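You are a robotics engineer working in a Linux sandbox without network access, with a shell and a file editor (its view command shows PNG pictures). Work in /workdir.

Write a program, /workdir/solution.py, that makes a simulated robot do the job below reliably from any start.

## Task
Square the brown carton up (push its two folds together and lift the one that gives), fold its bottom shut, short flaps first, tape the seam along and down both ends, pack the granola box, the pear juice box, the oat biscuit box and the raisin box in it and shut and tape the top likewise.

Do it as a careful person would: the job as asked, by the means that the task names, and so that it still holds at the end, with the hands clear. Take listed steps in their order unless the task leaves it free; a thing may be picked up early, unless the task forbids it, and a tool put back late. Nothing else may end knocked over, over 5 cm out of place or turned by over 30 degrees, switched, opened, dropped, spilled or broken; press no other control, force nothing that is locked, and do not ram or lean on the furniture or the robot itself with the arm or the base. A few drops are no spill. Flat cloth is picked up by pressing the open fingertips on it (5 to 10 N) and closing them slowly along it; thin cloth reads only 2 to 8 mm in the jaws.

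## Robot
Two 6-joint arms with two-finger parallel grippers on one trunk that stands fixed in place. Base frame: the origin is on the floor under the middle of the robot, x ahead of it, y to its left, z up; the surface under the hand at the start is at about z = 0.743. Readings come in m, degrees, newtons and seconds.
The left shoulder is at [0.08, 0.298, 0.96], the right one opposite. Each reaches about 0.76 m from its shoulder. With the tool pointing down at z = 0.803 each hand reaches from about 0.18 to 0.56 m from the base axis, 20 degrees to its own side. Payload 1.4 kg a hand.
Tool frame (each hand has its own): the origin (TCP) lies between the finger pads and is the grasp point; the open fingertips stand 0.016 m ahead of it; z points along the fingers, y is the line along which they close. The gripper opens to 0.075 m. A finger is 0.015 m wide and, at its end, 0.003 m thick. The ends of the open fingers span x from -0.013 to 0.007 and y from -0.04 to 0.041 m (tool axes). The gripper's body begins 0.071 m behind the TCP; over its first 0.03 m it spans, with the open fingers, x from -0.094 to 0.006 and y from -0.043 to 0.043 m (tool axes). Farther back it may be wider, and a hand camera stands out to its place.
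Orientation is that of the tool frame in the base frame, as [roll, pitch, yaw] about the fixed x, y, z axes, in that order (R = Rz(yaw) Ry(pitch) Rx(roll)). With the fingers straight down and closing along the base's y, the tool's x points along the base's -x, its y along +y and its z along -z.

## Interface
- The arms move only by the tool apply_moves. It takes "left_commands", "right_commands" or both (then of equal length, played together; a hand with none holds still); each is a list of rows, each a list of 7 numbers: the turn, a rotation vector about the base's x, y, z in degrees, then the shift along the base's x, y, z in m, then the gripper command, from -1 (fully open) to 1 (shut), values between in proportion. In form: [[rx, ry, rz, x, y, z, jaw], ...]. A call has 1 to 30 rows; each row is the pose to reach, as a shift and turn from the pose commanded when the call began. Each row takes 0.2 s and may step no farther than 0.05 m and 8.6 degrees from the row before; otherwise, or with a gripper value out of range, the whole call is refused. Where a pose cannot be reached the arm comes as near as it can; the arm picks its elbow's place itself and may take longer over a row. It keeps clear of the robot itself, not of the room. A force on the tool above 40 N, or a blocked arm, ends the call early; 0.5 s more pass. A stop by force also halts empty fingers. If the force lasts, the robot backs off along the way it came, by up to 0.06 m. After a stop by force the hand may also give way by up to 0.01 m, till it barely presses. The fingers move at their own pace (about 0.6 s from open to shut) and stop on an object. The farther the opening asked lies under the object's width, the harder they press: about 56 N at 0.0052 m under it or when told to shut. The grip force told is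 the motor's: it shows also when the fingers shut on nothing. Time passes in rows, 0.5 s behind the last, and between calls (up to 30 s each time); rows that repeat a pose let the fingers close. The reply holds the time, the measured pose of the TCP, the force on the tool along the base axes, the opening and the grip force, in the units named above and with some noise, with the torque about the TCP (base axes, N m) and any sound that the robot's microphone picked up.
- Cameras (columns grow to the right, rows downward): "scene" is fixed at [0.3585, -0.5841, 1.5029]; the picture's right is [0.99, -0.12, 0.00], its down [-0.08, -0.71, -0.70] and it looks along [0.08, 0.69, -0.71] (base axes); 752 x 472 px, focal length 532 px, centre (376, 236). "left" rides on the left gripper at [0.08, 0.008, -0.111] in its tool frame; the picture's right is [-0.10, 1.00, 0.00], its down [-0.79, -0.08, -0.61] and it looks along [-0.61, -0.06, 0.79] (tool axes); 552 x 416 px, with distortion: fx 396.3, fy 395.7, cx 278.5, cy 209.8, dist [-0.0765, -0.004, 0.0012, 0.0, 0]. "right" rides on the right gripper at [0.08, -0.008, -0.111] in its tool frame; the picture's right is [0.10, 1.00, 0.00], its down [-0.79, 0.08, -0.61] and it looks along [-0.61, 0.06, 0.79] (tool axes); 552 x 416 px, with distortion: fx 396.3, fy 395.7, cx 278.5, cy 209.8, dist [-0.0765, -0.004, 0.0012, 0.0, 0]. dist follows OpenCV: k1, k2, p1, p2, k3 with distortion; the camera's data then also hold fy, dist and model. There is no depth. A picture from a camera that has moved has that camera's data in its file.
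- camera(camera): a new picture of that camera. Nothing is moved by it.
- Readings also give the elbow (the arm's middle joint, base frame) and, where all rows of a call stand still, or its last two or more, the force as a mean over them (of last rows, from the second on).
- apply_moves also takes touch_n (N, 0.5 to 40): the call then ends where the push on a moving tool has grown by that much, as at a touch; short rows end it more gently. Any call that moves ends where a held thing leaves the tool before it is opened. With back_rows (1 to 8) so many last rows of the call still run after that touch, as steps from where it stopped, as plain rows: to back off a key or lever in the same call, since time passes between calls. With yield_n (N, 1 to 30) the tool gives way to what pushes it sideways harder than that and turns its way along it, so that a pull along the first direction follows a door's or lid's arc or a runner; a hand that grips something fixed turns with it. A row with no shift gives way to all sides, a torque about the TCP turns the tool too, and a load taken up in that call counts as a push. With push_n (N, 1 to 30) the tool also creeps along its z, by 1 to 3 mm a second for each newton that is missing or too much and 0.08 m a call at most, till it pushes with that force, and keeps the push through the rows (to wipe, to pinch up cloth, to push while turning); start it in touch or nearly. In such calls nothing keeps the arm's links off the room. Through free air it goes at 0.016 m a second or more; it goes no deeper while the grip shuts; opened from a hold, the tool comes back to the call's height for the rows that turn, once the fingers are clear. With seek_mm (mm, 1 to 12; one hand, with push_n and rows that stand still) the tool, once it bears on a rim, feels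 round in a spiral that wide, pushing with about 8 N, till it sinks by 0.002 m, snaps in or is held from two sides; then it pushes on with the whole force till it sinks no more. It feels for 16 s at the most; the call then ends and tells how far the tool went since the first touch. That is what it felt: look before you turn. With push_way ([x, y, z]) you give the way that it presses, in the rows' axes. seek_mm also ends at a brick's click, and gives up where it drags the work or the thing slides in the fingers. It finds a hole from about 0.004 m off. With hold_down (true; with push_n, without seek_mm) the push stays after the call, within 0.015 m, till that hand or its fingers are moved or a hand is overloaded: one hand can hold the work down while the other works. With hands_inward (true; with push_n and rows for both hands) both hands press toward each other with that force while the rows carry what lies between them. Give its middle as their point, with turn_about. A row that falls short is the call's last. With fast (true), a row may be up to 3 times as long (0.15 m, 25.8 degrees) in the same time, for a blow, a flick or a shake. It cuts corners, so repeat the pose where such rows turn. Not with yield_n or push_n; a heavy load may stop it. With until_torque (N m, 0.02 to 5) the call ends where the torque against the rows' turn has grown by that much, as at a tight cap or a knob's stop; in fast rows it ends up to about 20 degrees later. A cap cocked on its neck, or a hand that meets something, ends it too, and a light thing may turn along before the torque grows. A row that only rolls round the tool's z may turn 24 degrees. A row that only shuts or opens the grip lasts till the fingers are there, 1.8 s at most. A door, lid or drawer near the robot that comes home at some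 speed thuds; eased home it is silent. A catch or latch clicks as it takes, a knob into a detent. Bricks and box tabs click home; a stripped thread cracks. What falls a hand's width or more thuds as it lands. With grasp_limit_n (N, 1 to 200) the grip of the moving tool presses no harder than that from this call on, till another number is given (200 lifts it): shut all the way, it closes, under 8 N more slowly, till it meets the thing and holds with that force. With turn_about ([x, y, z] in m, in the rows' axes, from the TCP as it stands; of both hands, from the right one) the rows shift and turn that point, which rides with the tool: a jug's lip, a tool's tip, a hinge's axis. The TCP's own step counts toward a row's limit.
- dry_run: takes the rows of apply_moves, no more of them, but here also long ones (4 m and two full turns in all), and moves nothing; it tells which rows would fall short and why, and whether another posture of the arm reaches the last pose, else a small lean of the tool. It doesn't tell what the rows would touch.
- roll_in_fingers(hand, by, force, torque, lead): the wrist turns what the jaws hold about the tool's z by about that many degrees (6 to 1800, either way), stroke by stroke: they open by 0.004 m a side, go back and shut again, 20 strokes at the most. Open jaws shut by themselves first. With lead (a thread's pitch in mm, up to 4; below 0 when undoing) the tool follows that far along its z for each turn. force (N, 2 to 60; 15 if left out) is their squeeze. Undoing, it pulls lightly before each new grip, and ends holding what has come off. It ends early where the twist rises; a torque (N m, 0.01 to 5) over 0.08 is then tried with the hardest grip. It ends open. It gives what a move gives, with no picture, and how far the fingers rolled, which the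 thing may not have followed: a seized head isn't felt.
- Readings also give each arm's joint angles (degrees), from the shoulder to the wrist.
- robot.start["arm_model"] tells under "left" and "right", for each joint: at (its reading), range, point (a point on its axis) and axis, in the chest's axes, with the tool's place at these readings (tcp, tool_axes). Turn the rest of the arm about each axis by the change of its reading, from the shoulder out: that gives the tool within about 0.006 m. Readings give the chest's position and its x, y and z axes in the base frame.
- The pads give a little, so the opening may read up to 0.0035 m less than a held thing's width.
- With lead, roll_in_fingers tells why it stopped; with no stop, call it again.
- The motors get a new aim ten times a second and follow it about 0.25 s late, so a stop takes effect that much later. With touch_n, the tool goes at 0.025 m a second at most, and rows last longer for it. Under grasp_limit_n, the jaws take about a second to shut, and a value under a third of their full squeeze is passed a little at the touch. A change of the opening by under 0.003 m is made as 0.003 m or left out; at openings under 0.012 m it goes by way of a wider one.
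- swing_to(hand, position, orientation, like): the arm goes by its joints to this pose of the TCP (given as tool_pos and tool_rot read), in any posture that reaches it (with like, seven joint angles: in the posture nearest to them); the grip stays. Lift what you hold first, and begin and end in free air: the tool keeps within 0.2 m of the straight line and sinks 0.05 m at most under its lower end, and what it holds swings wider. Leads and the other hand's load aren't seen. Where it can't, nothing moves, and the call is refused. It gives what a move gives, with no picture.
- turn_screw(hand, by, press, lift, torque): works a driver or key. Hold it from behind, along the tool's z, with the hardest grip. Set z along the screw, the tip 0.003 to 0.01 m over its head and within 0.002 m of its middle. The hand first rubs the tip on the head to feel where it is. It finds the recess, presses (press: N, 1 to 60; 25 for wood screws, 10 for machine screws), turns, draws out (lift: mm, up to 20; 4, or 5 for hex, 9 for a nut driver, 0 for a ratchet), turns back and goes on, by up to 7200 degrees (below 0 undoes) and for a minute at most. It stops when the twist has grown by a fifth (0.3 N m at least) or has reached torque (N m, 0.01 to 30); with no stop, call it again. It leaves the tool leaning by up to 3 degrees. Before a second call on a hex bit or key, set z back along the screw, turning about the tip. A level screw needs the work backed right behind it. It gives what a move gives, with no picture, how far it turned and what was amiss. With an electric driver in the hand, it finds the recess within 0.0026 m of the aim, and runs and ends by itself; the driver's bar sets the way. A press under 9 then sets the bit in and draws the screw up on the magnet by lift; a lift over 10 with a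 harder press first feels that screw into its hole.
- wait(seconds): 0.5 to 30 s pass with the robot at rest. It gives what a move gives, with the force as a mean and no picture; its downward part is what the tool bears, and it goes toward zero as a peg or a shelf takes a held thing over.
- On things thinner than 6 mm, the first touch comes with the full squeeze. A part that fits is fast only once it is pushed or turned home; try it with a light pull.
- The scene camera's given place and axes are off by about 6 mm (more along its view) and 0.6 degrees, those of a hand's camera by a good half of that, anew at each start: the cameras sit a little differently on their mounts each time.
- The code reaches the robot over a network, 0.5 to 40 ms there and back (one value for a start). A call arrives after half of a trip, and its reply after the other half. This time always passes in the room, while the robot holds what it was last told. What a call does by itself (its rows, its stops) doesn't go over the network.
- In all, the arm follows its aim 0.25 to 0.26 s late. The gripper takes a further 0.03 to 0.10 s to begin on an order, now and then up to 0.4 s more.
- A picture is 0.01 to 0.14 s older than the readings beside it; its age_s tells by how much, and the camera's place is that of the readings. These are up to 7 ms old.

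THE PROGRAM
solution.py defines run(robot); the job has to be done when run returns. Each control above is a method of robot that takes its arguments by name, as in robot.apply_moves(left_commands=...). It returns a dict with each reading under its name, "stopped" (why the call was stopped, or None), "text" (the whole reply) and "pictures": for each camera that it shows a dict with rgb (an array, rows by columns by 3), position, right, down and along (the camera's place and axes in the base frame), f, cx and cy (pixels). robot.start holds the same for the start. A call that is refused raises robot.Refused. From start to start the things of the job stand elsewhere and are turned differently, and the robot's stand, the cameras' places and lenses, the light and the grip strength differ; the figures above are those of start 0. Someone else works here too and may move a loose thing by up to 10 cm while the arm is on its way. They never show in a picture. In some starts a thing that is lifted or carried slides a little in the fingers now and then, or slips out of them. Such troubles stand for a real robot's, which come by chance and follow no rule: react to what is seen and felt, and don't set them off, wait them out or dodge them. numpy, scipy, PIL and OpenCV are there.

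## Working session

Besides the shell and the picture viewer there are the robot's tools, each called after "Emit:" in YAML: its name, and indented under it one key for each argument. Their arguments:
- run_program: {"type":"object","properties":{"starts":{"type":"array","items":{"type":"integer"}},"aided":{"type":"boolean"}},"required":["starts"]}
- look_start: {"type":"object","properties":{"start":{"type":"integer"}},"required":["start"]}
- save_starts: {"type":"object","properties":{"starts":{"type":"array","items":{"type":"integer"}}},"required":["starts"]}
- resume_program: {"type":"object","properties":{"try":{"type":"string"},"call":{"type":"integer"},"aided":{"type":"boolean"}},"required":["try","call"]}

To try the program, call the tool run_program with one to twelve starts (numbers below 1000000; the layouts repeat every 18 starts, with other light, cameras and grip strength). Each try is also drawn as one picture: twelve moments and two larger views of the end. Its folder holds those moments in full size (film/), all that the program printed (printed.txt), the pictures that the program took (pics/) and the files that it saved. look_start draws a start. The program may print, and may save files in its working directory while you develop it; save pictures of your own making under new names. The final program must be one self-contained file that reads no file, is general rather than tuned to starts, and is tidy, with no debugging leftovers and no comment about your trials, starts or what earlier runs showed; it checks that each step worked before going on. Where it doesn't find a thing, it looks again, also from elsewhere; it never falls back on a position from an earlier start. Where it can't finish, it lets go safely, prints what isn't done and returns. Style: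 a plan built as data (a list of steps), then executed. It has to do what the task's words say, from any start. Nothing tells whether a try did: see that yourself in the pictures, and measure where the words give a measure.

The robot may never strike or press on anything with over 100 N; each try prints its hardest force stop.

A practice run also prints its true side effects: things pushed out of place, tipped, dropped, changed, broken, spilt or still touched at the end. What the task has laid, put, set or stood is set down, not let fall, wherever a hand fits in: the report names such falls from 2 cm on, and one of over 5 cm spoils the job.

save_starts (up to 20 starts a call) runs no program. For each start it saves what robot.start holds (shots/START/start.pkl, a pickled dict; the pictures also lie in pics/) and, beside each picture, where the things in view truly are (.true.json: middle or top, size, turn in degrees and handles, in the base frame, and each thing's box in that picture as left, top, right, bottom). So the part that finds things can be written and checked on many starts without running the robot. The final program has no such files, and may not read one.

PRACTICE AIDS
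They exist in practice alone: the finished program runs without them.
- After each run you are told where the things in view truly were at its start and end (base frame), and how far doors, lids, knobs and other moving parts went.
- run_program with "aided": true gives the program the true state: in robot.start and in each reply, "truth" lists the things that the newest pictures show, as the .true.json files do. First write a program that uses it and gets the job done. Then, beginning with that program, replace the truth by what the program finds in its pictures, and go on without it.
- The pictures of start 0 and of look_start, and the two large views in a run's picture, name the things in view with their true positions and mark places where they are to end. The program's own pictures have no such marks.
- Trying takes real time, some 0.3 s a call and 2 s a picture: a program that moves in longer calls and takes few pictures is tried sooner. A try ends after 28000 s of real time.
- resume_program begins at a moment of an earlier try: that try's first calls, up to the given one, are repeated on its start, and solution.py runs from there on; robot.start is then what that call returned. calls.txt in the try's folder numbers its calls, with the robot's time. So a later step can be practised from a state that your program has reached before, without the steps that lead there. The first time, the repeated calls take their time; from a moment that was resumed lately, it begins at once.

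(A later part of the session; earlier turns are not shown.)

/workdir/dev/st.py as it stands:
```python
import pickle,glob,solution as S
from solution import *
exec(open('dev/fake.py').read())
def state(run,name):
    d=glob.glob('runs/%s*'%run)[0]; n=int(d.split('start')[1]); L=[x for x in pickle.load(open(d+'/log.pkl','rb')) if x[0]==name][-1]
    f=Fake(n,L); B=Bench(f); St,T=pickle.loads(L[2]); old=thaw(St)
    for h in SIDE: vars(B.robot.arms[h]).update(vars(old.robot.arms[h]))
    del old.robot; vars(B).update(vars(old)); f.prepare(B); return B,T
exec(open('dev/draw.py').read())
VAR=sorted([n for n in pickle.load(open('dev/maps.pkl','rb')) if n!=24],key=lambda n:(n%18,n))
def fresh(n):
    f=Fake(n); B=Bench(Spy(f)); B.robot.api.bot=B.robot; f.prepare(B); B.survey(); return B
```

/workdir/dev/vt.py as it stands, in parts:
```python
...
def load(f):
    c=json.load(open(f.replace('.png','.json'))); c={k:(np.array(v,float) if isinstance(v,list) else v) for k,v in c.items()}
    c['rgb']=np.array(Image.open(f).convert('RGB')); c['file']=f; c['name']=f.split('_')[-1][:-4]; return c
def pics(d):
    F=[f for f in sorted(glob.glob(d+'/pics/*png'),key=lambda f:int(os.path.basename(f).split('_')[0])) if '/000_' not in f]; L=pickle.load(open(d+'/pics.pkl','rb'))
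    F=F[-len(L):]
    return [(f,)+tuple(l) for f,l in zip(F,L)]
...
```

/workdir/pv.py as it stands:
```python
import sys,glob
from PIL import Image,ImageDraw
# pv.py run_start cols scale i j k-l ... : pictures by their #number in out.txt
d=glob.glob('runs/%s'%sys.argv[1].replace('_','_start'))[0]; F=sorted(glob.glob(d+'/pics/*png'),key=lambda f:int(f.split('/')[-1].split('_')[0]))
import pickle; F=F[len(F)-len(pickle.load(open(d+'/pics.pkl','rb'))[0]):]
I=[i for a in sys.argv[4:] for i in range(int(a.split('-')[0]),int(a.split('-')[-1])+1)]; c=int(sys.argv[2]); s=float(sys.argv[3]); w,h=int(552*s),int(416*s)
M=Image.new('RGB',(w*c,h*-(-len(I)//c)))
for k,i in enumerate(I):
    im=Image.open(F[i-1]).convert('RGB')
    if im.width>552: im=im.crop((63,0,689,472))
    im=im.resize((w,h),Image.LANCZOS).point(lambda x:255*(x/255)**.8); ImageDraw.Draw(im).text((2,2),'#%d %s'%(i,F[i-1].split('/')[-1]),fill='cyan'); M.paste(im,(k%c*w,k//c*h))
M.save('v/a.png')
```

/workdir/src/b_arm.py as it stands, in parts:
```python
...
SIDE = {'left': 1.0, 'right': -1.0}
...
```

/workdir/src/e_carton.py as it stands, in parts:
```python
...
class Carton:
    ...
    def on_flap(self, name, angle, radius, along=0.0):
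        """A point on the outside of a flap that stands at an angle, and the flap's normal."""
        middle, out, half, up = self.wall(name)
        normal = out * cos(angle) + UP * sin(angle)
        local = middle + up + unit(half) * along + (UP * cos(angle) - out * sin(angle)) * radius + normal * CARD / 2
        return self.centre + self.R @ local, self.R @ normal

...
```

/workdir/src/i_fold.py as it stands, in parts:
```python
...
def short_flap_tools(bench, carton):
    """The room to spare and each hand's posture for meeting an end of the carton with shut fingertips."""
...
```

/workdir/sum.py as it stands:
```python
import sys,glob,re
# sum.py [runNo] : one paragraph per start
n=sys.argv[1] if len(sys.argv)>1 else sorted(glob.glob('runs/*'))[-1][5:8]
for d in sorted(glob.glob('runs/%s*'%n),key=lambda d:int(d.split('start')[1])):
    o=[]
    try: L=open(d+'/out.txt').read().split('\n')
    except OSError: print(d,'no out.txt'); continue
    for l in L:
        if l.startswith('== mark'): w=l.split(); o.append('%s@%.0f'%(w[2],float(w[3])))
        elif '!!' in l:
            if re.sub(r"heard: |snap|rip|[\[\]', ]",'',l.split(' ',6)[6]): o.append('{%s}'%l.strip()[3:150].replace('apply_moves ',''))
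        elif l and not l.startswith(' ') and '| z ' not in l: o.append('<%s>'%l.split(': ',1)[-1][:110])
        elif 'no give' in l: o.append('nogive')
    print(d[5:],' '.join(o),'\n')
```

Emit:
resume_program:
  try: "075_start17"
  call: 82
  aided: true

```text
start 17: the program ran to its end; ended at 1598 s after 1143 calls; force stops 0; side effects: none; picture: runs/079_start17/film.png
truly, at the start (base frame, m): brown carton middle [0.449, -0.088, 0.733], turned -69.0 degrees; granola box middle [0.242, 0.072, 0.75], turned -106.0 degrees; brown carton inside top [0.408, -0.104, 0.82], turned -69.0 degrees; pear juice box middle [0.348, 0.309, 0.75], turned -173.0 degrees; oat biscuit box middle [0.485, 0.124, 0.747], turned 19.0 degrees; raisin box middle [0.484, 0.244, 0.744], turned -112.0 degrees; brown carton left bottom flap middle [0.353, -0.087, 0.74], turned to 0.0 degrees (shut 90.0, open 0.0); brown carton front bottom flap middle [0.362, -0.122, 0.733], turned to 0.0 degrees (shut 90.0, open 0.0); brown carton left wall middle [0.437, -0.055, 0.74], turned to 2.0 degrees (shut 90.0, open 0.0); brown carton back bottom flap middle [0.423, -0.28, 0.743], turned to 0.0 degrees (shut 90.0, open 0.0); brown carton left top flap middle [0.521, -0.023, 0.74], turned to 0.0 degrees (shut 90.0, open 0.0); brown carton front top flap middle [0.537, -0.054, 0.733], turned to 0.0 degrees (shut 90.0, open 0.0); brown carton back wall middle [0.511, -0.246, 0.743], turned to 178.0 degrees (shut 90.0, open 0.0); brown carton right bottom flap middle [0.439, -0.311, 0.736], turned to -0.0 degrees (shut 90.0, open 0.0); brown carton right wall middle [0.523, -0.279, 0.736], turned to 2.0 degrees (shut 90.0, open 0.0); brown carton back top flap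 middle [0.598, -0.212, 0.743], turned to 0.0 degrees (shut 90.0, open 0.0)
truly, at the end (base frame, m): brown carton middle [0.534, -0.091, 0.784], turned -54.0 degrees; brown carton back top flap middle [0.43, -0.17, 0.835], turned to 90.2 degrees (shut 90.0, open 0.0); brown carton back wall middle [0.395, -0.195, 0.784], turned to 91.0 degrees (shut 90.0, open 0.0); brown carton left top flap middle [0.419, -0.079, 0.831], turned to 90.0 degrees (shut 90.0, open 0.0); brown carton right top flap middle [0.51, -0.207, 0.831], turned to 90.0 degrees (shut 90.0, open 0.0); brown carton front top flap middle [0.499, -0.116, 0.835], turned to 90.3 degrees (shut 90.0, open 0.0); brown carton left wall middle [0.393, -0.044, 0.784], turned to 89.0 degrees (shut 90.0, open 0.0); brown carton right wall middle [0.536, -0.242, 0.784], turned to 89.0 degrees (shut 90.0, open 0.0)
truly, parts that move: brown carton left bottom flap turns from 90 (shut) to 0 (open) degrees: 0 at the start, 0 to 108.6 on the way, 89.7 at the end; brown carton front bottom flap turns from 90 (shut) to 0 (open) degrees: 0 at the start, -3.6 to 90.3 on the way, 90 at the end; brown carton left wall turns from 90 (shut) to 0 (open) degrees: 2 at the start, 2 to 92.1 on the way, 89 at the end; brown carton back bottom flap turns from 90 (shut) to 0 (open) degrees: 0 at the start, -7.2 to 90.3 on the way, 90 at the end; brown carton left top flap turns from 90 (shut) to 0 (open) degrees: 0 at the start, 0 to 114.9 on the way, 90 at the end; brown carton front top flap turns from 90 (shut) to 0 (open) degrees: 0 at the start, -2.1 to 90.3 on the way, 90.3 at the end; brown carton back wall turns from 90 (shut) to 0 (open) degrees: 178 at the start, 87.9 to 178 on the way, 91 at the end; brown carton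 right bottom flap turns from 90 (shut) to 0 (open) degrees: -0 at the start, -0 to 98.6 on the way, 89.7 at the end
```

```bash
cd /workdir && python3 sum.py; grep -v '^       \[' runs/079_start17/out.txt | cut -c1-170 | head -50
```

```text
079_start17 shorts@219 longs@304 {389.4 ['the left forearm leant on something, up to 7 N', 'heard: rip']} {390.4 ['the left forearm leant on something, up to 5 N']} <the roller has left its line> <the roller has left its line> <the seam is not taped all the way> tape@737 flip@845 pack1@900 {908.3 ["left hand out of reach, approached as far as the arm can: row 6 (row 6: the arm would meet the robot's body; short by 0.009 m a} <the arms stopped short: a pose was out of reach> {930.0 ["left hand out of reach, approached as far as the arm can: row 6 (row 6: the arm would meet the robot's body; short by 0.004 m a} <the arms stopped short: a pose was out of reach> pack2@979 pack3@1013 <the raisin box has been moved> pack4@1070 shorts2@1151 longs2@1213 <the roller has left its line> <the tape gun has been moved> <the roller has left its line> <the roller has left its line> {1524.1 ['stopped in row 1 (right hand): the held thing left the tool; the commanded pose is now the measured one']} <the arms stopped short: stopped in row 1 (right hand): the held thing left the tool; the commanded pose is now> <the tape gun is not found> <the tape gun is not found> <GAVE UP (Failed) at tape2> end@1598 

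  > choose_station (0.42 -0.04 4) -> (0.42 -0.04 4) spare 0.021
   peek#2 t=164 | err [ 1.  0. -2.] 0 wall 89.9 lb=10
   peek#4 t=165 | err [ 1.  0. -2.] 0 wall 89.9 lb=18
   peek#6 t=166 | err [ 1.  0. -2.] 0 wall 89.9 lb=29
   peek#8 t=168 | err [-1.  0. -2.] 1 wall 90.6 lb=42
   peek#10 t=169 | err [-1.  1. -2.] 2 wall 90.8 lb=59
   peek#12 t=170 | err [-6.  5. -2.] 3 wall 88.7 lb=79
   peek#14 t=178 | err [-10.   1.  -3.] -2 wall 85.6 lb=39 rb=12
   peek#16 t=179 | err [-16.  -0.  -2.] -5 wall 82.4 fb=-3 lb=39 rb=19
   peek#18 t=180 | err [-17.  -0.  -2.] -6 wall 82.2 fb=-4 lb=39 rb=27
   peek#20 t=181 | err [-17.  -0.  -2.] -6 wall 82.1 bb=-3 fb=-4 lb=39 rb=35
   peek#22 t=182 | err [-17.  -0.  -2.] -6 wall 82.2 bb=-5 fb=-4 lb=39 rb=44
   peek#24 t=184 | err [-17.  -1.  -2.] -6 wall 82.6 bb=-6 fb=-3 lb=39 rb=52
   peek#26 t=185 | err [-17.  -3.  -2.] -6 wall 83.6 bb=-7 fb=-2 lb=39 rb=60
   see#29 t=191 [ 0.429 -0.034] yaw 10 skew -5 n0 f-2 l39 r30 sup 0.52/149 | err [-2.  3. -2.] 1 wall 84.8 lb=39 rb=28
   peek#31 t=197 | err [-2.  3. -2.] 1 wall 84.8 lb=39 rb=28
   peek#33 t=201 | err [-20.  -1.  -2.] 2 wall 92.0 fb=7 ft=-2 lb=95 rb=96
   peek#36 t=209 | err [-18.   3. -10.] 1 wall 91.3 bt=-4 fb=52 lb=109 rb=90
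   see#39 t=219 [ 0.431 -0.034] yaw 10 skew -1 n27 f-1 l86 r83 sup 0.52/145 | err [-0.  3. -2.] 1 wall 89.1 fb=26 lb=86 rb=83
== mark shorts 219.3 cpu 6
  > choose_station (0.43 -0.03 10) -> (0.45 -0.15 48) spare 0.016
  > plan_shift (0.43 -0.03 10) -> (0.45 -0.15 35)
      lag [ 1. -4.  0.] [ 0. -0.  0.]
      lag [ 0. -1.  0.] [-1.  2.  0.]
   see#42 t=240 [ 0.453 -0.146] yaw 34 skew -1 n27 f-2 l85 r83 sup 0.57/149 | err [ 1.  4. -2.] 1 wall 89.1 fb=25 lb=86 rb=82
  > plan_shift (0.45 -0.15 34) -> (0.45 -0.15 39)
      lag [-1. -1.  0.] [-0. -1.  0.]
   see#45 t=262 [ 0.451 -0.149] yaw 39 skew -1 n26 f-2 l85 r83 sup 0.58/162 | err [ 2.  4. -2.] 0 wall 89.1 fb=25 lb=86 rb=82
   peek#47 t=274 | err [-8. -4. -2.] 0 wall 88.6 bt=4 fb=33 lb=88 rb=84
   peek#49 t=275 | err [-5. -1. -2.] 0 wall 88.3 fb=48 lb=89 rb=86
   peek#51 t=276 | err [-5. -1. -2.] 0 wall 88.2 fb=57 lb=89 rb=87
   peek#53 t=278 | err [-5. -1. -2.] 0 wall 88.2 fb=64 lb=89 rb=87
   peek#55 t=282 | err [-3.  0. -2.] 0 wall 88.0 fb=90 ft=2 lb=90 rb=90
   peek#57 t=284 | err [-4. -1. -2.] 0 wall 88.1 bb=9 fb=90 lb=90 rb=90
   peek#59 t=285 | err [-4. -1. -2.] 0 wall 88.1 bb=10 fb=90 lb=90 rb=90
   peek#61 t=286 | err [-4. -1. -2.] 0 wall 88.1 bb=12 fb=90 lb=90 rb=90
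   peek#63 t=287 | err [-4. -0. -2.] 0 wall 88.1 bb=14 fb=90 lb=90 rb=90
   peek#65 t=288 | err [-4. -0. -2.] 0 wall 88.1 bb=22 fb=90 lb=90 rb=90
   peek#67 t=289 | err [-4. -0. -2.] 0 wall 88.1 bb=37 fb=90 lb=90 rb=90
   peek#69 t=290 | err [-4. -1. -2.] 0 wall 88.0 bb=65 fb=90 lb=90 rb=90
   peek#71 t=292 | err [-5. -1. -2.] 0 wall 88.0 bb=90 fb=90 lb=90 rb=90
   peek#74 t=297 | err [-1.  2. -2.] 0 wall 88.0 bb=90 fb=90 lb=90 rb=90
   see#77 t=304 [ 0.452 -0.147] yaw 38 skew -2 n52 f53 l88 r91 sup 0.61/160 | err [ 0.  3. -2.] 0 wall 88.3 bb=51 fb=53 ft=2 lb=89 rb=89
== mark longs 303.9 cpu 11
  > choose_station (0.45 -0.15 38) -> (0.45 -0.15 38) spare 0.015
  > pick_up tape gun (0.52 -0.53 351) off -0.080 dip 80
   locate tape gun 2 0.81 43
   spot tape gun gran -2,-1,-0 | pear -0,1,-0 | oat  3,1,1 | rais -60,14,1 | tape 14,-5,1 | leaf -1,2,-0 | z -2
  > put_down (0.40 -0.52 20)
  > pick_up tape gun (0.40 -0.52 20) off -0.060 dip 80
```

```bash
cd /workdir && awk '/== mark longs 3/{p=1} /== mark tape 7/{p=0} p' runs/079_start17/out.txt | grep -v 'locate\|spot\|> ' | sed 's/  */ /g; s/\[ /[/g' | cut -c1-150 | head -100
```

```text
== mark longs 303.9 cpu 11
 peek#83 t=355 | err [0. 3. -2.] 0 wall 88.3 bb=90 fb=90 ft=2 lb=90 rb=90
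 roll (-1, 0.059, -90, 32, 5.5) miss [-3 1 2] felt [0 0 0] trim [0 0 0] moved [-2 -2 2] -0 gun [-5 -8 -3] ft=2 
 roll (-1, 0.035, -90, 32, 5.5) miss [-1 1 -3] felt [0 1 0] trim [2 0 -1] moved [-2 -2 2] -0 gun [-5 -7 -3] ft=2 rip
 roll (-1, 0.007, -90, 32, 5.5) miss [0 1 -4] felt [0 2 0] trim [2 0 1] moved [-2 -2 2] -0 gun [-6 -8 -4] ft=2 rip
 roll (-1, 0.003, -90, 32, 1) miss [2 -2 -1] felt [0 2 0] trim [2 0 4] moved [-2 -2 2] -0 gun [-5 -6 -4] ft=2 
 roll (-0.9, 0, 0, 30, 0.5) miss [5 -8 1] felt [0 2 0] trim [1 0 4] moved [-2 -2 2] -0 gun [-5 -5 -4] ft=2 
 roll (-0.9, 0, 0, 30, 3) miss [4 -9 0] felt [0 2 0] trim [-1 5 0] moved [-2 -2 2] -0 gun [-5 -4 -3] ft=2 rip
 roll (-0.88, 0, 0, 28, 7) miss [3 -12 -1] felt [0 2 0] trim [-4 10 0] moved [-2 -2 2] -0 gun [-5 -3 -3] ft=2 
 roll (-0.7, 0, 0, 16, 7) miss [-3 10 2] felt [0 2 -1] trim [-6 18 0] moved [-2 -2 2] -0 gun [-6 -2 -3] ft=2 rip
 roll (-0.4, 0, 0, 0, 7) miss [0 7 5] felt [0 2 0] trim [-4 12 0] moved [-2 -2 2] -0 gun [-7 -2 -5] ft=2 rip
 roll (-0.1, 0, 0, 0, 7) miss [-2 -1 3] felt [0 2 3] trim [-4 8 0] moved [-2 -2 2] -0 gun [-7 -2 -5] ft=2 
 roll (0.2, 0, 0, 0, 7) miss [-1 1 2] felt [0 2 5] trim [-3 9 0] moved [-2 -1 2] -0 gun [-7 -3 -6] ft=2 
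 roll (0.5, 0, 0, -10, 7) miss [-2 5 3] felt [0 2 6] trim [-3 8 0] moved [-2 -1 2] -0 gun [-8 -4 -7] ft=2 
 !! 384.8 apply_moves ['heard: snap']
 roll (0.75, 0, 0, -28, 7) miss [-4 2 0] felt [0 2 8] trim [-2 5 0] moved [-2 -1 2] -0 gun [-6 -6 -6] ft=2 snap
 roll (0.93, 0, 0, -42, 7) miss [-3 -1 -2] felt [0 2 8] trim [1 4 0] moved [-2 -1 2] -0 gun [-6 -6 -6] ft=2 
 roll (0.98, 0, 0, -48, 1) miss [4 7 0] felt [0 2 7] trim [2 4 0] moved [-2 -1 2] -0 gun [-5 -5 -8] ft=2 
 !! 389.4 apply_moves ['the left forearm leant on something, up to 7 N', 'heard: rip']
 roll (1.04, 0.008, 90, -52, 0) miss [0 -11 19] felt [0 2 7] trim [0 0 0] moved [-1 -1 2] -0 gun [-3 -3 -8] bt=2 rip
 !! 390.4 apply_moves ['the left forearm leant on something, up to 5 N']
 roll (1.04, 0.008, 90, -52) miss [7 2 8] felt [0 2 7] trim [0 0 0] moved [-1 -1 2] -0 gun [-4 -5 -8] bt=2 
 roll (1.04, 0.008, 90, -52, 0) miss [2 4 2] felt [0 2 7] trim [-4 0 -5] moved [-1 -1 2] -0 gun [-4 -5 -9] bt=2 
 roll (1.02, 0.018, 90, -52, 0) miss [4 2 10] felt [0 2 7] trim [-5 0 -6] moved [-1 -1 2] -0 gun [-5 -3 -8] bt=2 rip
 roll (1, 0.018, 90, -52, 5.5) miss [4 1 9] felt [0 2 7] trim [-8 0 -12] moved [-1 -1 2] -0 gun [-4 -1 -7] bt=2 
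 roll (1, 0.04, 90, -52, 5.5) miss [9 1 29] felt [0 3 7] trim [-10 0 -18] moved [-1 -1 2] -0 gun [-5 0 -5] bt=2 
 roll (1, 0.04, 90, -52) miss [14 3 31] felt [0 3 7] trim [0 0 0] moved [-1 -1 2] -0 gun [-7 -2 -8] bt=2 
tape the bottom: the roller has left its line
 !! 414.9 apply_moves ['heard: snap']
 see#130 t=434 [0.451 -0.149] yaw 38 skew -1 n89 f91 l86 r90 sup 0.55/156 | err [-0. 1. -2.] 0 wall 88.3 bb=90 fb=90 ft=2 lb=90 rb=90
 peek#134 t=468 | err [2. 3. -2.] 0 wall 88.3 bb=90 fb=90 ft=4 lb=90 rb=90
 roll (-1, 0.059, -90, 32, 5.5) miss [-3 -2 -1] felt [0 0 0] trim [0 0 0] moved [-3 -2 2] -0 gun [1 -3 -9] ft=4 snap
 roll (-1, 0.035, -90, 32, 5.5) miss [0 0 -4] felt [0 -1 0] trim [2 0 0] moved [-3 -2 2] -0 gun [1 -3 -10] ft=4 
 roll (-1, 0.007, -90, 32, 5.5) miss [0 1 -4] felt [0 -1 0] trim [2 0 3] moved [-4 -1 2] -0 gun [1 -4 -11] ft=4 
 roll (-1, 0.003, -90, 32, 1) miss [2 -3 -2] felt [0 -1 0] trim [2 0 5] moved [-3 -2 2] -0 gun [1 -1 -11] ft=4 
 roll (-0.9, 0, 0, 30, 0.5) miss [3 -27 -7] felt [0 -1 0] trim [1 0 6] moved [-3 -2 2] -0 gun [1 -2 -11] ft=4 
 roll (-0.9, 0, 0, 30) miss [3 -28 -11] felt [0 -1 0] trim [0 0 0] moved [-4 -1 2] -0 gun [1 -2 -12] ft=4 
tape the bottom: the roller has left its line
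 see#149 t=508 [0.437 -0.131] yaw 39 skew -2 n89 f91 l87 r90 sup 0.54/140 | err [-0. 2. -2.] 1 wall 88.4 bb=90 fb=90 lb=90 rb=90
 peek#153 t=542 | err [3. 5. -2.] 1 wall 88.4 bb=90 bt=-3 fb=90 ft=4 lb=90 rb=90
 roll (-1, 0.059, -90, 32, 5.5) miss [-3 1 1] felt [0 0 0] trim [0 0 0] moved [-5 -2 2] -1 gun [-6 -7 -4] bt=-3 ft=4 
 roll (-1, 0.035, -90, 32, 5.5) miss [1 1 -5] felt [0 1 0] trim [2 0 -1] moved [-5 -2 2] -1 gun [-6 -8 -4] ft=4 rip
 roll (-1, 0.007, -90, 32, 5.5) miss [0 1 -4] felt [0 1 0] trim [1 0 2] moved [-5 -2 2] -1 gun [-6 -7 -4] bt=-3 ft=4 rip
 roll (-1, 0.003, -90, 32, 1) miss [2 -2 1] felt [0 2 0] trim [1 0 4] moved [-5 -2 2] -1 gun [-6 -6 -5] bt=-3 ft=4 
 roll (-0.9, 0, 0, 30, 0.5) miss [4 -8 2] felt [0 2 0] trim [0 0 4] moved [-5 -2 2] -1 gun [-6 -5 -5] bt=-3 ft=4 rip
 roll (-0.9, 0, 0, 30, 3) miss [3 -9 1] felt [0 2 0] trim [-3 5 0] moved [-5 -2 2] -1 gun [-6 -4 -4] bt=-3 ft=4 
 roll (-0.88, 0, 0, 28, 7) miss [3 -12 0] felt [0 2 0] trim [-5 10 0] moved [-5 -2 2] -1 gun [-6 -3 -3] bt=-3 ft=4 
 roll (-0.7, 0, 0, 16, 7) miss [-3 14 2] felt [0 2 0] trim [-6 17 0] moved [-5 -2 2] -1 gun [-7 -2 -3] bt=-3 ft=4 rip
 roll (-0.4, 0, 0, 0, 7) miss [0 9 5] felt [0 2 1] trim [-5 9 0] moved [-5 -2 2] -1 gun [-8 -2 -6] bt=-3 ft=4 rip
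 roll (-0.1, 0, 0, 0, 7) miss [-1 -1 3] felt [0 2 4] trim [-5 3 0] moved [-5 -2 2] -1 gun [-8 -2 -6] bt=-3 ft=4 rip
 roll (0.2, 0, 0, 0, 7) miss [1 -3 2] felt [0 2 6] trim [-4 4 0] moved [-4 -2 2] -1 gun [-9 -4 -6] bt=-2 ft=3 
 roll (0.5, 0, 0, -10, 7) miss [-1 6 3] felt [0 2 7] trim [-5 6 0] moved [-4 -2 2] -1 gun [-8 -5 -7] bt=-2 ft=3 
 !! 571.8 apply_moves ['heard: snap']
 roll (0.75, 0, 0, -28, 7) miss [-3 5 0] felt [0 2 9] trim [-4 2 0] moved [-4 -2 2] -1 gun [-8 -7 -6] bt=-2 ft=3 snap
 roll (0.93, 0, 0, -42, 7) miss [-3 -1 -3] felt [0 2 9] trim [-3 -1 0] moved [-3 -2 2] -1 gun [-7 -7 -6] bt=-2 ft=3 
 roll (0.98, 0, 0, -48, 1) miss [2 1 1] felt [0 2 7] trim [-1 0 0] moved [-3 -2 2] -1 gun [-6 -5 -8] bt=-2 ft=3 
 roll (1.04, 0.008, 90, -52, 0) miss [4 6 -2] felt [0 2 7] trim [-2 -1 0] moved [-3 -2 2] -1 gun [-5 -5 -7] bt=-2 ft=3 
 roll (1.02, 0.018, 90, -52, 0) miss [2 7 -1] felt [0 2 7] trim [-4 0 1] moved [-3 -2 2] -1 gun [-5 -6 -8] bt=-2 ft=3 
 roll (1, 0.018, 90, -52, 5.5) miss [0 3 0] felt [0 2 7] trim [-6 0 2] moved [-3 -2 2] -1 gun [-5 -1 -8] bt=-2 ft=3 rip
 roll (1, 0.04, 90, -52, 5.5) miss [0 1 6] felt [0 3 7] trim [-6 0 1] moved [-3 -2 2] -1 gun [-5 -2 -7] bt=-2 ft=3 rip
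 roll (1, 0.059, 90, -52, 5.5) miss [-1 0 4] felt [0 4 7] trim [-6 0 -2] moved [-3 -2 2] -0 gun [-5 -2 -6] bt=-2 ft=3 rip
 !! 597.0 apply_moves ['heard: snap']
 see#196 t=616 [0.438 -0.13 ] yaw 39 skew -1 n90 f90 l90 r90 sup 0.59/134 | err [-0. 2. -2.] 0 wall 88.4 bb=90 fb=90 lb=90 rb=90
 contrast 48 39 43 79 76 81 87 87 76 80 79 77 74 72 74 44 0 0 0 0 0 0 0 9 47
 contrast 48 39 43 79 76 81 87 87 77 80 79 77 74 72 74 44 0 0 0 0 0 0 0 9 47
 contrast 48 39 43 93 89 85 87 87 77 80 79 77 74 72 74 44 0 0 0 0 0 0 0 90 84
tape the bottom: the seam is not taped all the way
 see#201 t=629 [0.438 -0.131] yaw 39 skew -1 n89 f90 l86 r90 sup 0.55/140 | err [-0. 1. -2.] 0 wall 88.4 bb=90 fb=90 lb=90 rb=90
 peek#205 t=663 | err [4. 4. -2.] 0 wall 88.4 bb=90 bt=-3 fb=90 ft=4 lb=90 rb=90
 roll (-1, 0.059, -90, 32, 5.5) miss [-3 2 1] felt [0 0 0] trim [0 0 0] moved [-6 -1 2] -0 gun [-1 -7 -4] bt=-3 ft=4 snap
 roll (-1, 0.035, -90, 32, 5.5) miss [-1 1 -5] felt [0 1 0] trim [2 0 -1] moved [-6 -1 2] -0 gun [-1 -7 -4] ft=4 rip
 roll (-1, 0.007, -90, 32, 5.5) miss [0 1 -3] felt [0 2 0] trim [2 0 2] moved [-6 -1 2] -0 gun [-1 -8 -5] bt=-3 ft=4 rip
 roll (-1, 0.003, -90, 32, 1) miss [2 -3 0] felt [0 2 0] trim [2 0 4] moved [-6 -1 2] -0 gun [0 -5 -5] bt=-3 ft=4 
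 roll (-0.9, 0, 0, 30, 0.5) miss [5 -8 2] felt [0 2 0] trim [1 0 5] moved [-6 -1 2] -0 gun [-1 -4 -4] bt=-3 ft=4 
 roll (-0.9, 0, 0, 30, 3) miss [5 -9 1] felt [0 2 0] trim [-2 5 0] moved [-6 -1 2] -0 gun [-1 -4 -4] bt=-3 ft=4 
 roll (-0.88, 0, 0, 28, 7) miss [3 -12 1] felt [0 2 0] trim [-5 10 0] moved [-6 -1 2] -0 gun [-1 -3 -3] bt=-3 ft=4 
 roll (-0.7, 0, 0, 16, 7) miss [-1 6 2] felt [0 2 0] trim [-7 18 0] moved [-6 -1 2] -0 gun [-1 -2 -4] bt=-3 ft=4 rip
 roll (-0.4, 0, 0, 0, 7) miss [-2 10 5] felt [0 2 2] trim [-6 14 0] moved [-6 -1 2] -0 gun [-3 -2 -6] bt=-3 ft=4 rip
 roll (-0.1, 0, 0, 0, 7) miss [-3 1 3] felt [0 2 5] trim [-5 8 0] moved [-6 -1 2] -0 gun [-4 -3 -7] bt=-3 ft=4 rip
 roll (0.2, 0, 0, 0, 7) miss [-1 2 2] felt [0 2 6] trim [-3 8 0] moved [-4 -1 2] -0 gun [-4 -4 -7] bt=-2 ft=3 rip
 roll (0.5, 0, 0, -10, 7) miss [-1 5 2] felt [0 2 7] trim [-3 7 0] moved [-4 -1 2] -0 gun [-4 -5 -8] bt=-2 ft=3 rip
 roll (0.75, 0, 0, -28, 7) miss [-2 2 0] felt [0 2 9] trim [-2 4 0] moved [-4 -1 2] -0 gun [-2 -7 -7] bt=-2 ft=3 rip
 roll (0.93, 0, 0, -42, 7) miss [-4 -2 -2] felt [0 2 9] trim [0 2 0] moved [-4 -1 2] -0 gun [-2 -7 -7] bt=-2 ft=3 rip
 roll (0.98, 0, 0, -48, 1) miss [3 4 0] felt [0 2 8] trim [2 3 0] moved [-4 -1 2] -0 gun [-1 -5 -9] bt=-2 ft=3 
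 roll (1.04, 0.008, 90, -52, 0) miss [5 6 0] felt [0 2 8] trim [0 1 0] moved [-4 -1 2] -0 gun [0 -6 -8] bt=-2 ft=3 
 roll (1.02, 0.018, 90, -52, 0) miss [4 6 2] felt [0 2 8] trim [-2 0 0] moved [-4 -1 2] -0 gun [0 -4 -8] bt=-2 ft=3 
 roll (1, 0.018, 90, -52, 5.5) miss [3 4 3] felt [0 2 8] trim [-5 0 -1] moved [-4 -1 2] -0 gun [0 -2 -9] bt=-2 ft=3 rip
 roll (1, 0.04, 90, -52, 5.5) miss [1 2 3] felt [0 5 8] trim [-6 0 -3] moved [-3 -2 2] -0 gun [0 -2 -7] bt=-2 ft=3 rip
 roll (1, 0.059, 90, -52, 5.5) miss [-1 1 3] felt [0 6 8] trim [-6 0 -5] moved [-3 -2 2] -0 gun [0 -2 -7] bt=-2 ft=3 rip
 !! 718.5 apply_moves ['heard: snap']
 see#248 t=737 [0.438 -0.131] yaw 39 skew -1 n90 f90 l90 r90 sup 0.54/123 | err [0. 1. -2.] -0 wall 88.4 bb=90 fb=90 lb=90 rb=90
 contrast 43 45 41 77 74 73 87 82 87 81 76 76 77 71 74 79 82 82 80 81 80 79 79 50 49
 contrast 43 45 41 77 74 73 87 82 87 81 76 76 77 71 74 79 82 82 80 81 80 79 79 50 49
 contrast 43 45 41 77 74 73 87 82 87 81 76 76 77 71 74 79 82 82 80 81 80 79 79 50 49
```

```bash
cd /workdir && sed -n '2,27p' runs/079_start17/out.txt | grep '^       \[' | sed 's/  */ /g; s/\[ /[/g'
```

```text
 [11.7 4. 69.7] l at [-2. 112. 63.] miss [-3. -3. -0.] F [0.6 -5.8 -2.8] | r at [-2. -123. -16.] miss [-2. 3. -0.] F [0.8 5.2 -1.2]
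 [19.3 4.1 73.9] l at [-0. 105. 56.] miss [-1. 3. -4.] F [0.5 -7.8 -4.3] | r at [-2. -123. -16.] miss [-2. 2. 0.] F [0.7 4.5 -1.2]
 [28.9 4. 78.7] l at [-2. 95. 51.] miss [-3. 5. -9.] F [1.1 -7.3 -2.9] | r at [-2. -123. -16.] miss [-2. 2. 0.] F [0.7 4.4 -1.3]
 [40.3 4. 80. ] l at [-1. 84. 44.] miss [-0. 9. -12.] F [0.9 -7.7 -3.1] | r at [-3. -123. -16.] miss [-2. 2. -0.] F [0.7 3.8 -1.2]
 [55. 4. 80.] l at [-1. 74. 31.] miss [0. 12. -14.] F [0.4 -8.5 -5. ] | r at [-3. -123. -16.] miss [-2. 2. -0.] F [0.7 3.3 -1.2]
 [72. 4. 80.] l at [-1. 63. 15.] miss [5. 8. -11.] F [-0.3 -6.1 -5.4] | r at [-6. -123. -18.] miss [-1. -2. -2.] F [0.6 3.2 -0.8]
 [14.3 4. 69.1] l at [-12. 124. -16.] miss [-2. -3. -0.] F [0.6 -5.8 -1.9] | r at [-13. -108. 63.] miss [-3. 3. 0.] F [1.3 5.1 -1.7]
 [22.2 4. 71.6] l at [-18. 124. -16.] miss [-2. -3. -0.] F [0.7 -5.1 -2. ] | r at [-18. -100. 57.] miss [-1. -3. -2.] F [1. 6.7 -3.9]
 [29.7 4.2 73.6] l at [-18. 124. -16.] miss [-2. -3. -1.] F [0.7 -4.8 -1.9] | r at [-17. -92. 54.] miss [-0. -5. -2.] F [0.9 7.3 -4.9]
 [37.6 4.2 75. ] l at [-19. 124. -17.] miss [-2. -2. -1.] F [0.6 -4.5 -1.8] | r at [-17. -83. 49.] miss [0. -6. -2.] F [1.2 7.3 -5.1]
 [44.9 4.3 75.9] l at [-19. 124. -17.] miss [-1. -2. -1.] F [0.6 -4.1 -1.8] | r at [-17. -76. 44.] miss [0. -8. -1.] F [1.1 7.7 -5.8]
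 [52.7 4.4 76.9] l at [-18. 124. -17.] miss [-1. -2. -2.] F [0.5 -3.7 -1.6] | r at [-17. -70. 37.] miss [0. -9. -0.] F [1.2 8.1 -7.1]
 [59.5 4.7 78.2] l at [-17. 123. -19.] miss [0. -1. -4.] F [0.4 -3.3 -1.1] | r at [-17. -67. 29.] miss [0. -10. 2.] F [1.7 8.9 -8.5]
```

```bash
cd /workdir && cat > /tmp/m3.py <<'EOF'
exec(open('dev/st.py').read())
B,T=state('075_start17','stand'); c=B.carton
t=short_flap_tools(B,c)[1]
for h in SIDE:
    print(h,[(-c.on_flap(h,a,0)[1]@t[h].R).round(2) for a in (0,20,50)])
EOF
python3 /tmp/m3.py; python3 pv.py 079_17 4 0.6 11-18
```

```text
left [array([-0.  , -0.64,  0.77]), array([-0.  , -0.34,  0.94]), array([-0.  ,  0.17,  0.98])]
right [array([0.14, 0.64, 0.76]), array([0.13, 0.34, 0.93]), array([ 0.09, -0.18,  0.98])]
```

View /workdir/v/a.png

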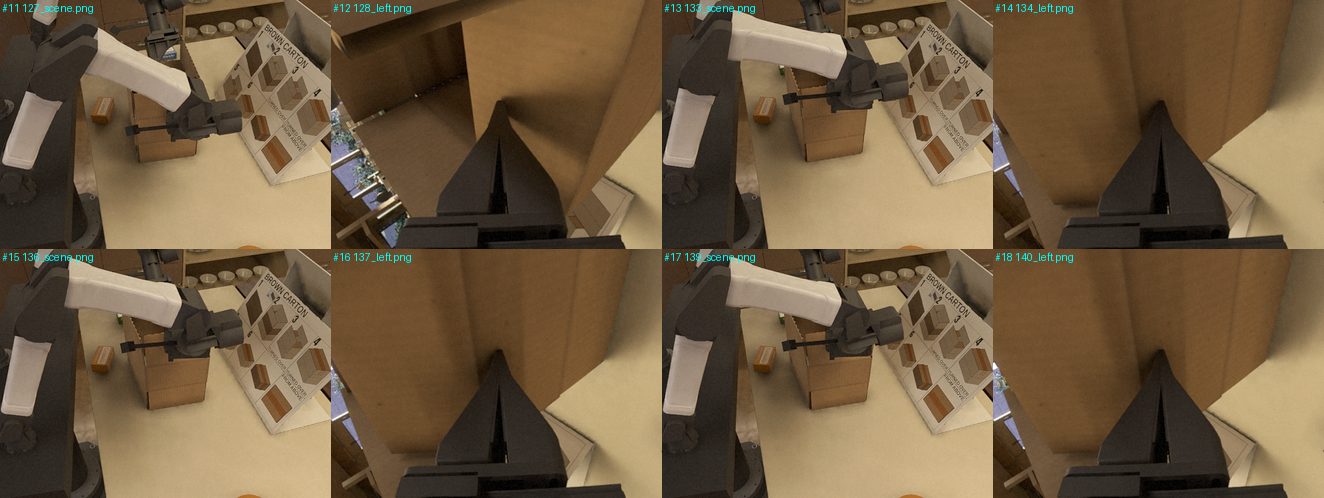

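```bash
cd /workdir
awk '/== mark longs2/{p=1} p' runs/079_start17/out.txt | grep -v 'locate' | sed 's/  */ /g; s/\[ /[/g; s/bt=90 ft=90 lt=90 rt=90//' | cut -c1-130 | head -90; python3 - <<'EOF'
import pickle
P,_=pickle.load(open('runs/079_start17/pics.pkl','rb'))
print([ (k,v) for k,v in P[100][2].items() if 'tape' in k or 'roll' in k])
EOF
```

```text
== mark longs2 1213.2 cpu 63
 > choose_station (0.46 -0.15 33) -> (0.46 -0.15 33) spare 0.006
 > pick_up tape gun (0.43 -0.52 20) off -0.060 dip 80
 spot tape gun tape 1,0,1 | leaf -1,2,-0 | z -9
 peek#407 t=1246 | err [0. 1. -1.] 0 wall 89.0 
 roll (-1, 0.059, -90, 32, 5.5) miss [-3 -2 2] felt [0 0 0] trim [0 0 0] moved [0 0 1] -0 gun [-2 -2 -9] snap rip
 !! 1249.5 apply_moves ['heard: snap, rip']
 roll (-1, 0.035, -90, 32, 5.5) miss [0 0 -7] felt [0 -1 0] trim [2 0 -1] moved [0 0 1] -0 gun [-2 -3 -10] snap, rip
 roll (-1, 0.007, -90, 32, 5.5) miss [0 0 -1] felt [0 -1 0] trim [2 0 3] moved [0 0 1] -0 gun [-3 -2 -10] rip
 roll (-1, 0.003, -90, 32, 1) miss [2 -3 -1] felt [0 -1 0] trim [2 0 4] moved [0 0 1] -0 gun [-2 0 -11] 
 roll (-0.9, 0, 0, 30, 0.5) miss [7 -25 -1] felt [0 -1 0] trim [1 0 4] moved [0 0 1] -0 gun [-3 -1 -11] 
 roll (-0.9, 0, 0, 30) miss [7 -26 -2] felt [0 -1 0] trim [0 0 0] moved [0 0 1] -0 gun [-2 0 -11] 
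tape the top: the roller has left its line
 > put_down (0.43 -0.52 20)
 !! 1266.7 apply_moves ['heard: snap']
 see#422 t=1281 [0.466 -0.142] yaw 36 skew 1 n50 f54 l87 r88 sup 0.65/121 | err [2. 1. -1.] 0 wall 89.0 bt=51 ft=53 lt=88 rb=90 rt
 > choose_station (0.47 -0.14 36) -> (0.47 -0.14 36) spare 0.017
 > pick_up tape gun (0.43 -0.52 20) off -0.060 dip 80
 spot tape gun tape 3,1,2 | leaf -1,2,-0 | z -9
tape the top: the tape gun has been moved
 see#427 t=1310 [0.466 -0.141] yaw 36 skew 1 n52 f54 l87 r89 sup 0.64/119 | err [2. 2. -1.] 0 wall 89.0 bt=51 ft=53 lt=88 rb=90 rt
 > choose_station (0.47 -0.14 36) -> (0.47 -0.14 36) spare 0.017
 > pick_up tape gun (0.46 -0.52 18) off -0.080 dip 80
 spot tape gun tape 6,1,3 | leaf -1,2,-0 | z -9
 > put_down (0.40 -0.52 20)
 > pick_up tape gun (0.40 -0.52 20) off -0.060 dip 80
 spot tape gun tape 3,-4,1 | leaf -1,2,-0 | z -9
 peek#433 t=1360 | err [2. 2. -1.] 0 wall 89.0 
 roll (-1, 0.059, -90, 32, 5.5) miss [-4 2 -1] felt [0 0 0] trim [0 0 0] moved [-2 -1 1] -0 gun [-5 -7 -3] snap rip
 !! 1364.3 apply_moves ['heard: snap, rip']
 roll (-1, 0.035, -90, 32, 5.5) miss [0 1 -4] felt [0 1 0] trim [2 0 1] moved [-2 -1 1] -0 gun [-6 -6 -5] snap, rip
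 roll (-1, 0.007, -90, 32, 5.5) miss [1 1 -4] felt [0 2 0] trim [2 0 3] moved [-2 -1 1] -0 gun [-5 -7 -4] rip
 roll (-1, 0.003, -90, 32, 1) miss [2 -2 -2] felt [0 3 0] trim [2 0 5] moved [-2 -1 1] -0 gun [-5 -5 -6] 
 roll (-0.9, 0, 0, 30, 0.5) miss [4 -7 1] felt [0 3 0] trim [1 0 6] moved [-2 -1 1] -0 gun [-6 -4 -5] 
 roll (-0.9, 0, 0, 30, 3) miss [4 -8 0] felt [0 3 0] trim [-2 4 0] moved [-2 -1 1] -0 gun [-6 -4 -3] rip
 roll (-0.88, 0, 0, 28, 7) miss [4 -11 -1] felt [0 3 0] trim [-4 9 0] moved [-2 -1 1] -0 gun [-5 -3 -3] 
 roll (-0.7, 0, 0, 16, 7) miss [0 7 2] felt [0 3 -1] trim [-7 16 0] moved [-2 -1 1] -0 gun [-6 -2 -4] rip
 roll (-0.4, 0, 0, 0, 7) miss [0 7 5] felt [0 3 0] trim [-6 12 0] moved [-2 -1 1] -0 gun [-8 -2 -6] rip
 roll (-0.1, 0, 0, 0, 7) miss [-1 -2 3] felt [0 3 3] trim [-6 8 0] moved [-2 -1 1] -0 gun [-8 -3 -6] 
 roll (0.2, 0, 0, 0, 7) miss [0 2 2] felt [0 3 5] trim [-6 9 0] moved [-2 -1 1] -0 gun [-8 -3 -6] 
 !! 1389.2 apply_moves ['heard: snap']
 roll (0.5, 0, 0, -10, 7) miss [0 7 2] felt [0 3 6] trim [-6 8 0] moved [-2 -1 1] -0 gun [-9 -5 -7] snap
 roll (0.75, 0, 0, -28, 7) miss [-3 5 0] felt [0 3 8] trim [-6 4 0] moved [-2 -1 1] -0 gun [-7 -7 -6] 
 roll (0.93, 0, 0, -42, 7) miss [-3 1 -2] felt [0 3 8] trim [-4 0 0] moved [-2 -1 1] -0 gun [-6 -7 -6] 
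 roll (0.98, 0, 0, -48, 1) miss [0 0 1] felt [0 3 6] trim [-2 0 0] moved [-2 -1 1] -0 gun [-6 -5 -8] 
 roll (1.04, 0.008, 90, -52, 0) miss [2 2 3] felt [0 3 6] trim [-2 -1 0] moved [-2 -1 1] -0 gun [-5 -6 -7] rip
 roll (1.02, 0.018, 90, -52, 0) miss [6 3 10] felt [0 3 6] trim [-4 0 -2] moved [-2 -1 1] -0 gun [-5 -4 -7] rip
 roll (1, 0.018, 90, -52, 5.5) miss [3 2 8] felt [0 3 6] trim [-7 0 -8] moved [-2 -1 1] -0 gun [-4 -1 -5] 
 roll (1, 0.04, 90, -52, 5.5) miss [7 1 28] felt [0 4 6] trim [-9 0 -13] moved [-3 -1 1] -0 gun [-5 -1 -5] 
 roll (1, 0.04, 90, -52) miss [14 4 31] felt [0 4 6] trim [0 0 0] moved [-3 -1 1] -0 gun [-7 -4 -7] 
tape the top: the roller has left its line
 > put_down (0.40 -0.52 21)
 !! 1417.3 apply_moves ['heard: snap']
 see#476 t=1437 [0.463 -0.143] yaw 36 skew 1 n89 f90 l90 r86 sup 0.58/118 | err [-1. -0. -1.] 0 wall 89.0 
 > choose_station (0.46 -0.14 36) -> (0.46 -0.14 36) spare 0.018
 > pick_up tape gun (0.40 -0.52 21) off -0.060 dip 80
 spot tape gun tape -0,-3,2 | leaf -1,2,-0 | z -9
 peek#480 t=1470 | err [-1. -0. -1.] 0 wall 89.0 bt=90 ft=90 lb=90 lt=90 rt=90
 roll (-1, 0.059, -90, 32, 5.5) miss [-4 2 0] felt [0 0 0] trim [0 0 0] moved [1 0 1] -0 gun [-5 -6 -4] snap rip
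 !! 1474.3 apply_moves ['heard: snap, rip']
 roll (-1, 0.035, -90, 32, 5.5) miss [0 1 -3] felt [0 1 0] trim [2 0 0] moved [1 0 1] -0 gun [-5 -6 -5] snap, rip
 roll (-1, 0.007, -90, 32, 5.5) miss [1 1 -1] felt [0 2 0] trim [2 0 1] moved [1 0 1] -0 gun [-5 -7 -5] rip
 roll (-1, 0.003, -90, 32, 1) miss [2 -3 -1] felt [0 3 0] trim [2 0 2] moved [1 0 1] -0 gun [-5 -5 -6] 
 roll (-0.9, 0, 0, 30, 0.5) miss [5 -14 1] felt [0 3 0] trim [1 0 3] moved [1 0 1] -0 gun [-6 -4 -6] 
 roll (-0.9, 0, 0, 30, 3) miss [2 -8 1] felt [0 3 0] trim [-2 8 0] moved [1 0 1] -0 gun [-5 -3 -5] rip
 roll (-0.88, 0, 0, 28, 7) miss [2 -11 -1] felt [0 3 0] trim [-3 13 0] moved [1 0 1] -0 gun [-6 -3 -3] 
 roll (-0.7, 0, 0, 16, 7) miss [0 11 1] felt [0 3 -1] trim [-5 19 0] moved [1 0 1] -0 gun [-6 -1 -4] rip
 roll (-0.4, 0, 0, 0, 7) miss [1 9 5] felt [0 3 0] trim [-5 13 0] moved [1 0 1] -0 gun [-8 -1 -6] 
 roll (-0.1, 0, 0, 0, 7) miss [-2 1 3] felt [0 3 4] trim [-5 8 0] moved [1 -1 1] -0 gun [-7 -3 -7] 
 roll (0.2, 0, 0, 0, 7) miss [-2 0 2] felt [0 3 5] trim [-4 7 0] moved [1 -1 1] -0 gun [-7 -4 -6] 
 !! 1498.2 apply_moves ['heard: snap']
 roll (0.5, 0, 0, -10, 7) miss [1 5 3] felt [0 3 6] trim [-3 7 0] moved [1 -1 1] -0 gun [-8 -5 -7] snap
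 roll (0.75, 0, 0, -28, 7) miss [-2 5 0] felt [0 3 8] trim [-3 4 0] moved [1 -1 1] -0 gun [-8 -7 -7] 
 roll (0.93, 0, 0, -42, 7) miss [-2 -1 -2] felt [0 3 8] trim [-1 1 0] moved [1 -1 1] -0 gun [-6 -8 -6] 
 roll (0.98, 0, 0, -48, 1) miss [3 2 1] felt [0 3 7] trim [0 1 0] moved [1 -1 1] -0 gun [-6 -7 -8] 
 roll (1.04, 0.008, 90, -52, 0) miss [3 3 1] felt [0 3 7] trim [-2 0 0] moved [1 -1 1] -0 gun [-5 -7 -8] rip
 roll (1.02, 0.018, 90, -52, 0) miss [6 4 9] felt [0 3 7] trim [-4 0 -1] moved [1 -1 1] -0 gun [-5 -4 -8] 
 roll (1, 0.018, 90, -52, 5.5) miss [4 3 9] felt [0 3 7] trim [-8 0 -6] moved [1 -1 1] -0 gun [-3 -3 -6] 
 roll (1, 0.04, 90, -52, 5.5) miss [7 1 28] felt [0 5 7] trim [-10 0 -12] moved [1 -1 1] -0 gun [-4 -2 -5] 
 roll (1, 0.04, 90, -52) miss [15 3 31] felt [0 5 7] trim [0 0 0] moved [1 -1 1] -0 gun [-6 -4 -8] 
tape the top: the roller has left its line
 > put_down (0.39 -0.52 23)
 !! 1522.8 apply_moves ['heard: snap']
 !! 1524.1 apply_moves ['stopped in row 1 (right hand): the held thing left the tool; the commanded pose is now the measured one']
recover: the arms stopped short: stopped in row 1 (right hand): the held thing left the tool; the commanded pose is now the measur
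 spot tape gun tape -152,11,-64 | leaf -1,2,-0 | z -9
recover: the tape gun is not found
 see#537 t=1557 [0.464 -0.145] yaw 36 skew 1 n88 f91 l90 r86 sup 0.58/118 | err [-1. -2. -1.] 0 wall 89.0 
 > choose_station (0.46 -0.14 36) -> (0.46 -0.14 36) spare 0.018
 > pick_up tape gun (0.39 -0.52 23) off -0.060 dip 80
[('red tape gun', {'name': 'red tape gun', 'centre': [0.501, -0.224, 1.073], 'size': [0.307, 0.125, 0.058], 'yaw': -170.0, 'tilt': 88, 'foot_top_z': [0.917, 1.229], 'handles': [[0.494, -0.21, 1.167]]})]
```

```bash
cd /workdir && python3 pv.py 079_17 3 0.8 113,115,125,112,114,124 2>&1 | tail -3; cat pv.py
```

```text
    I=[i for a in sys.argv[4:] for i in range(int(a.split('-')[0]),int(a.split('-')[-1])+1)]; c=int(sys.argv[2]); s=float(sys.argv[3]); w,h=int(552*s),int(416*s)
                                              ~~~^^^^^^^^^^^^^^^^^
ValueError: invalid literal for int() with base 10: '113,115,125,112,114,124'
import sys,glob
from PIL import Image,ImageDraw
# pv.py run_start cols scale i j k-l ... : pictures by their #number in out.txt
d=glob.glob('runs/%s'%sys.argv[1].replace('_','_start'))[0]; F=sorted(glob.glob(d+'/pics/*png'),key=lambda f:int(f.split('/')[-1].split('_')[0]))
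import pickle; F=F[len(F)-len(pickle.load(open(d+'/pics.pkl','rb'))[0]):]
I=[i for a in sys.argv[4:] for i in range(int(a.split('-')[0]),int(a.split('-')[-1])+1)]; c=int(sys.argv[2]); s=float(sys.argv[3]); w,h=int(552*s),int(416*s)
M=Image.new('RGB',(w*c,h*-(-len(I)//c)))
for k,i in enumerate(I):
    im=Image.open(F[i-1]).convert('RGB')
    if im.width>552: im=im.crop((63,0,689,472))
    im=im.resize((w,h),Image.LANCZOS).point(lambda x:255*(x/255)**.8); ImageDraw.Draw(im).text((2,2),'#%d %s'%(i,F[i-1].split('/')[-1]),fill='cyan'); M.paste(im,(k%c*w,k//c*h))
M.save('v/a.png')
```

```bash
cd /workdir && python3 pv.py 079_17 3 0.8 105 115 125 104 114 124; tail -12 runs/079_start17/out.txt | cut -c1-200; grep 'mark survey' -A1 runs/075_start17/out.txt
```

```text
recover: the tape gun is not found
   see#537 t=1557 [ 0.464 -0.145] yaw 36 skew 1 n88 f91 l90 r86 sup 0.58/118 | err [-1. -2. -1.] 0 wall 89.0 bt=90 ft=90 lt=90 rt=90
  > choose_station (0.46 -0.14 36) -> (0.46 -0.14 36) spare 0.018
  > pick_up tape gun (0.39 -0.52 23) off -0.060 dip 80
   locate tape gun 2 0.06 2
   spot tape gun tape -152,11,-64 | leaf -1,2,-0 | z -9
   locate tape gun 2 0.41 31
   spot tape gun tape -152,11,-64 | leaf -1,2,-0 | z -9
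tape the top: the tape gun is not found
   see#556 t=1598 [ 0.464 -0.144] yaw 36 skew 1 n89 f90 l90 r85 sup 0.58/117 | err [-1. -1. -1.] 0 wall 89.0 bt=90 ft=90 lt=90 rt=90
GAVE UP (Failed) at tape2
== mark end 1597.6 cpu 86
== mark survey 19.2 cpu 6
gran -2,-1,-0 | pear -0,1,-0 | oat  0,-0,-1 | rais -1,1,-1 | tape 10,0,1 | z -2 {'left': array([-1.2,  1. , -0.2]), 'right': array([0.6, 2.4, 1.4])}
```

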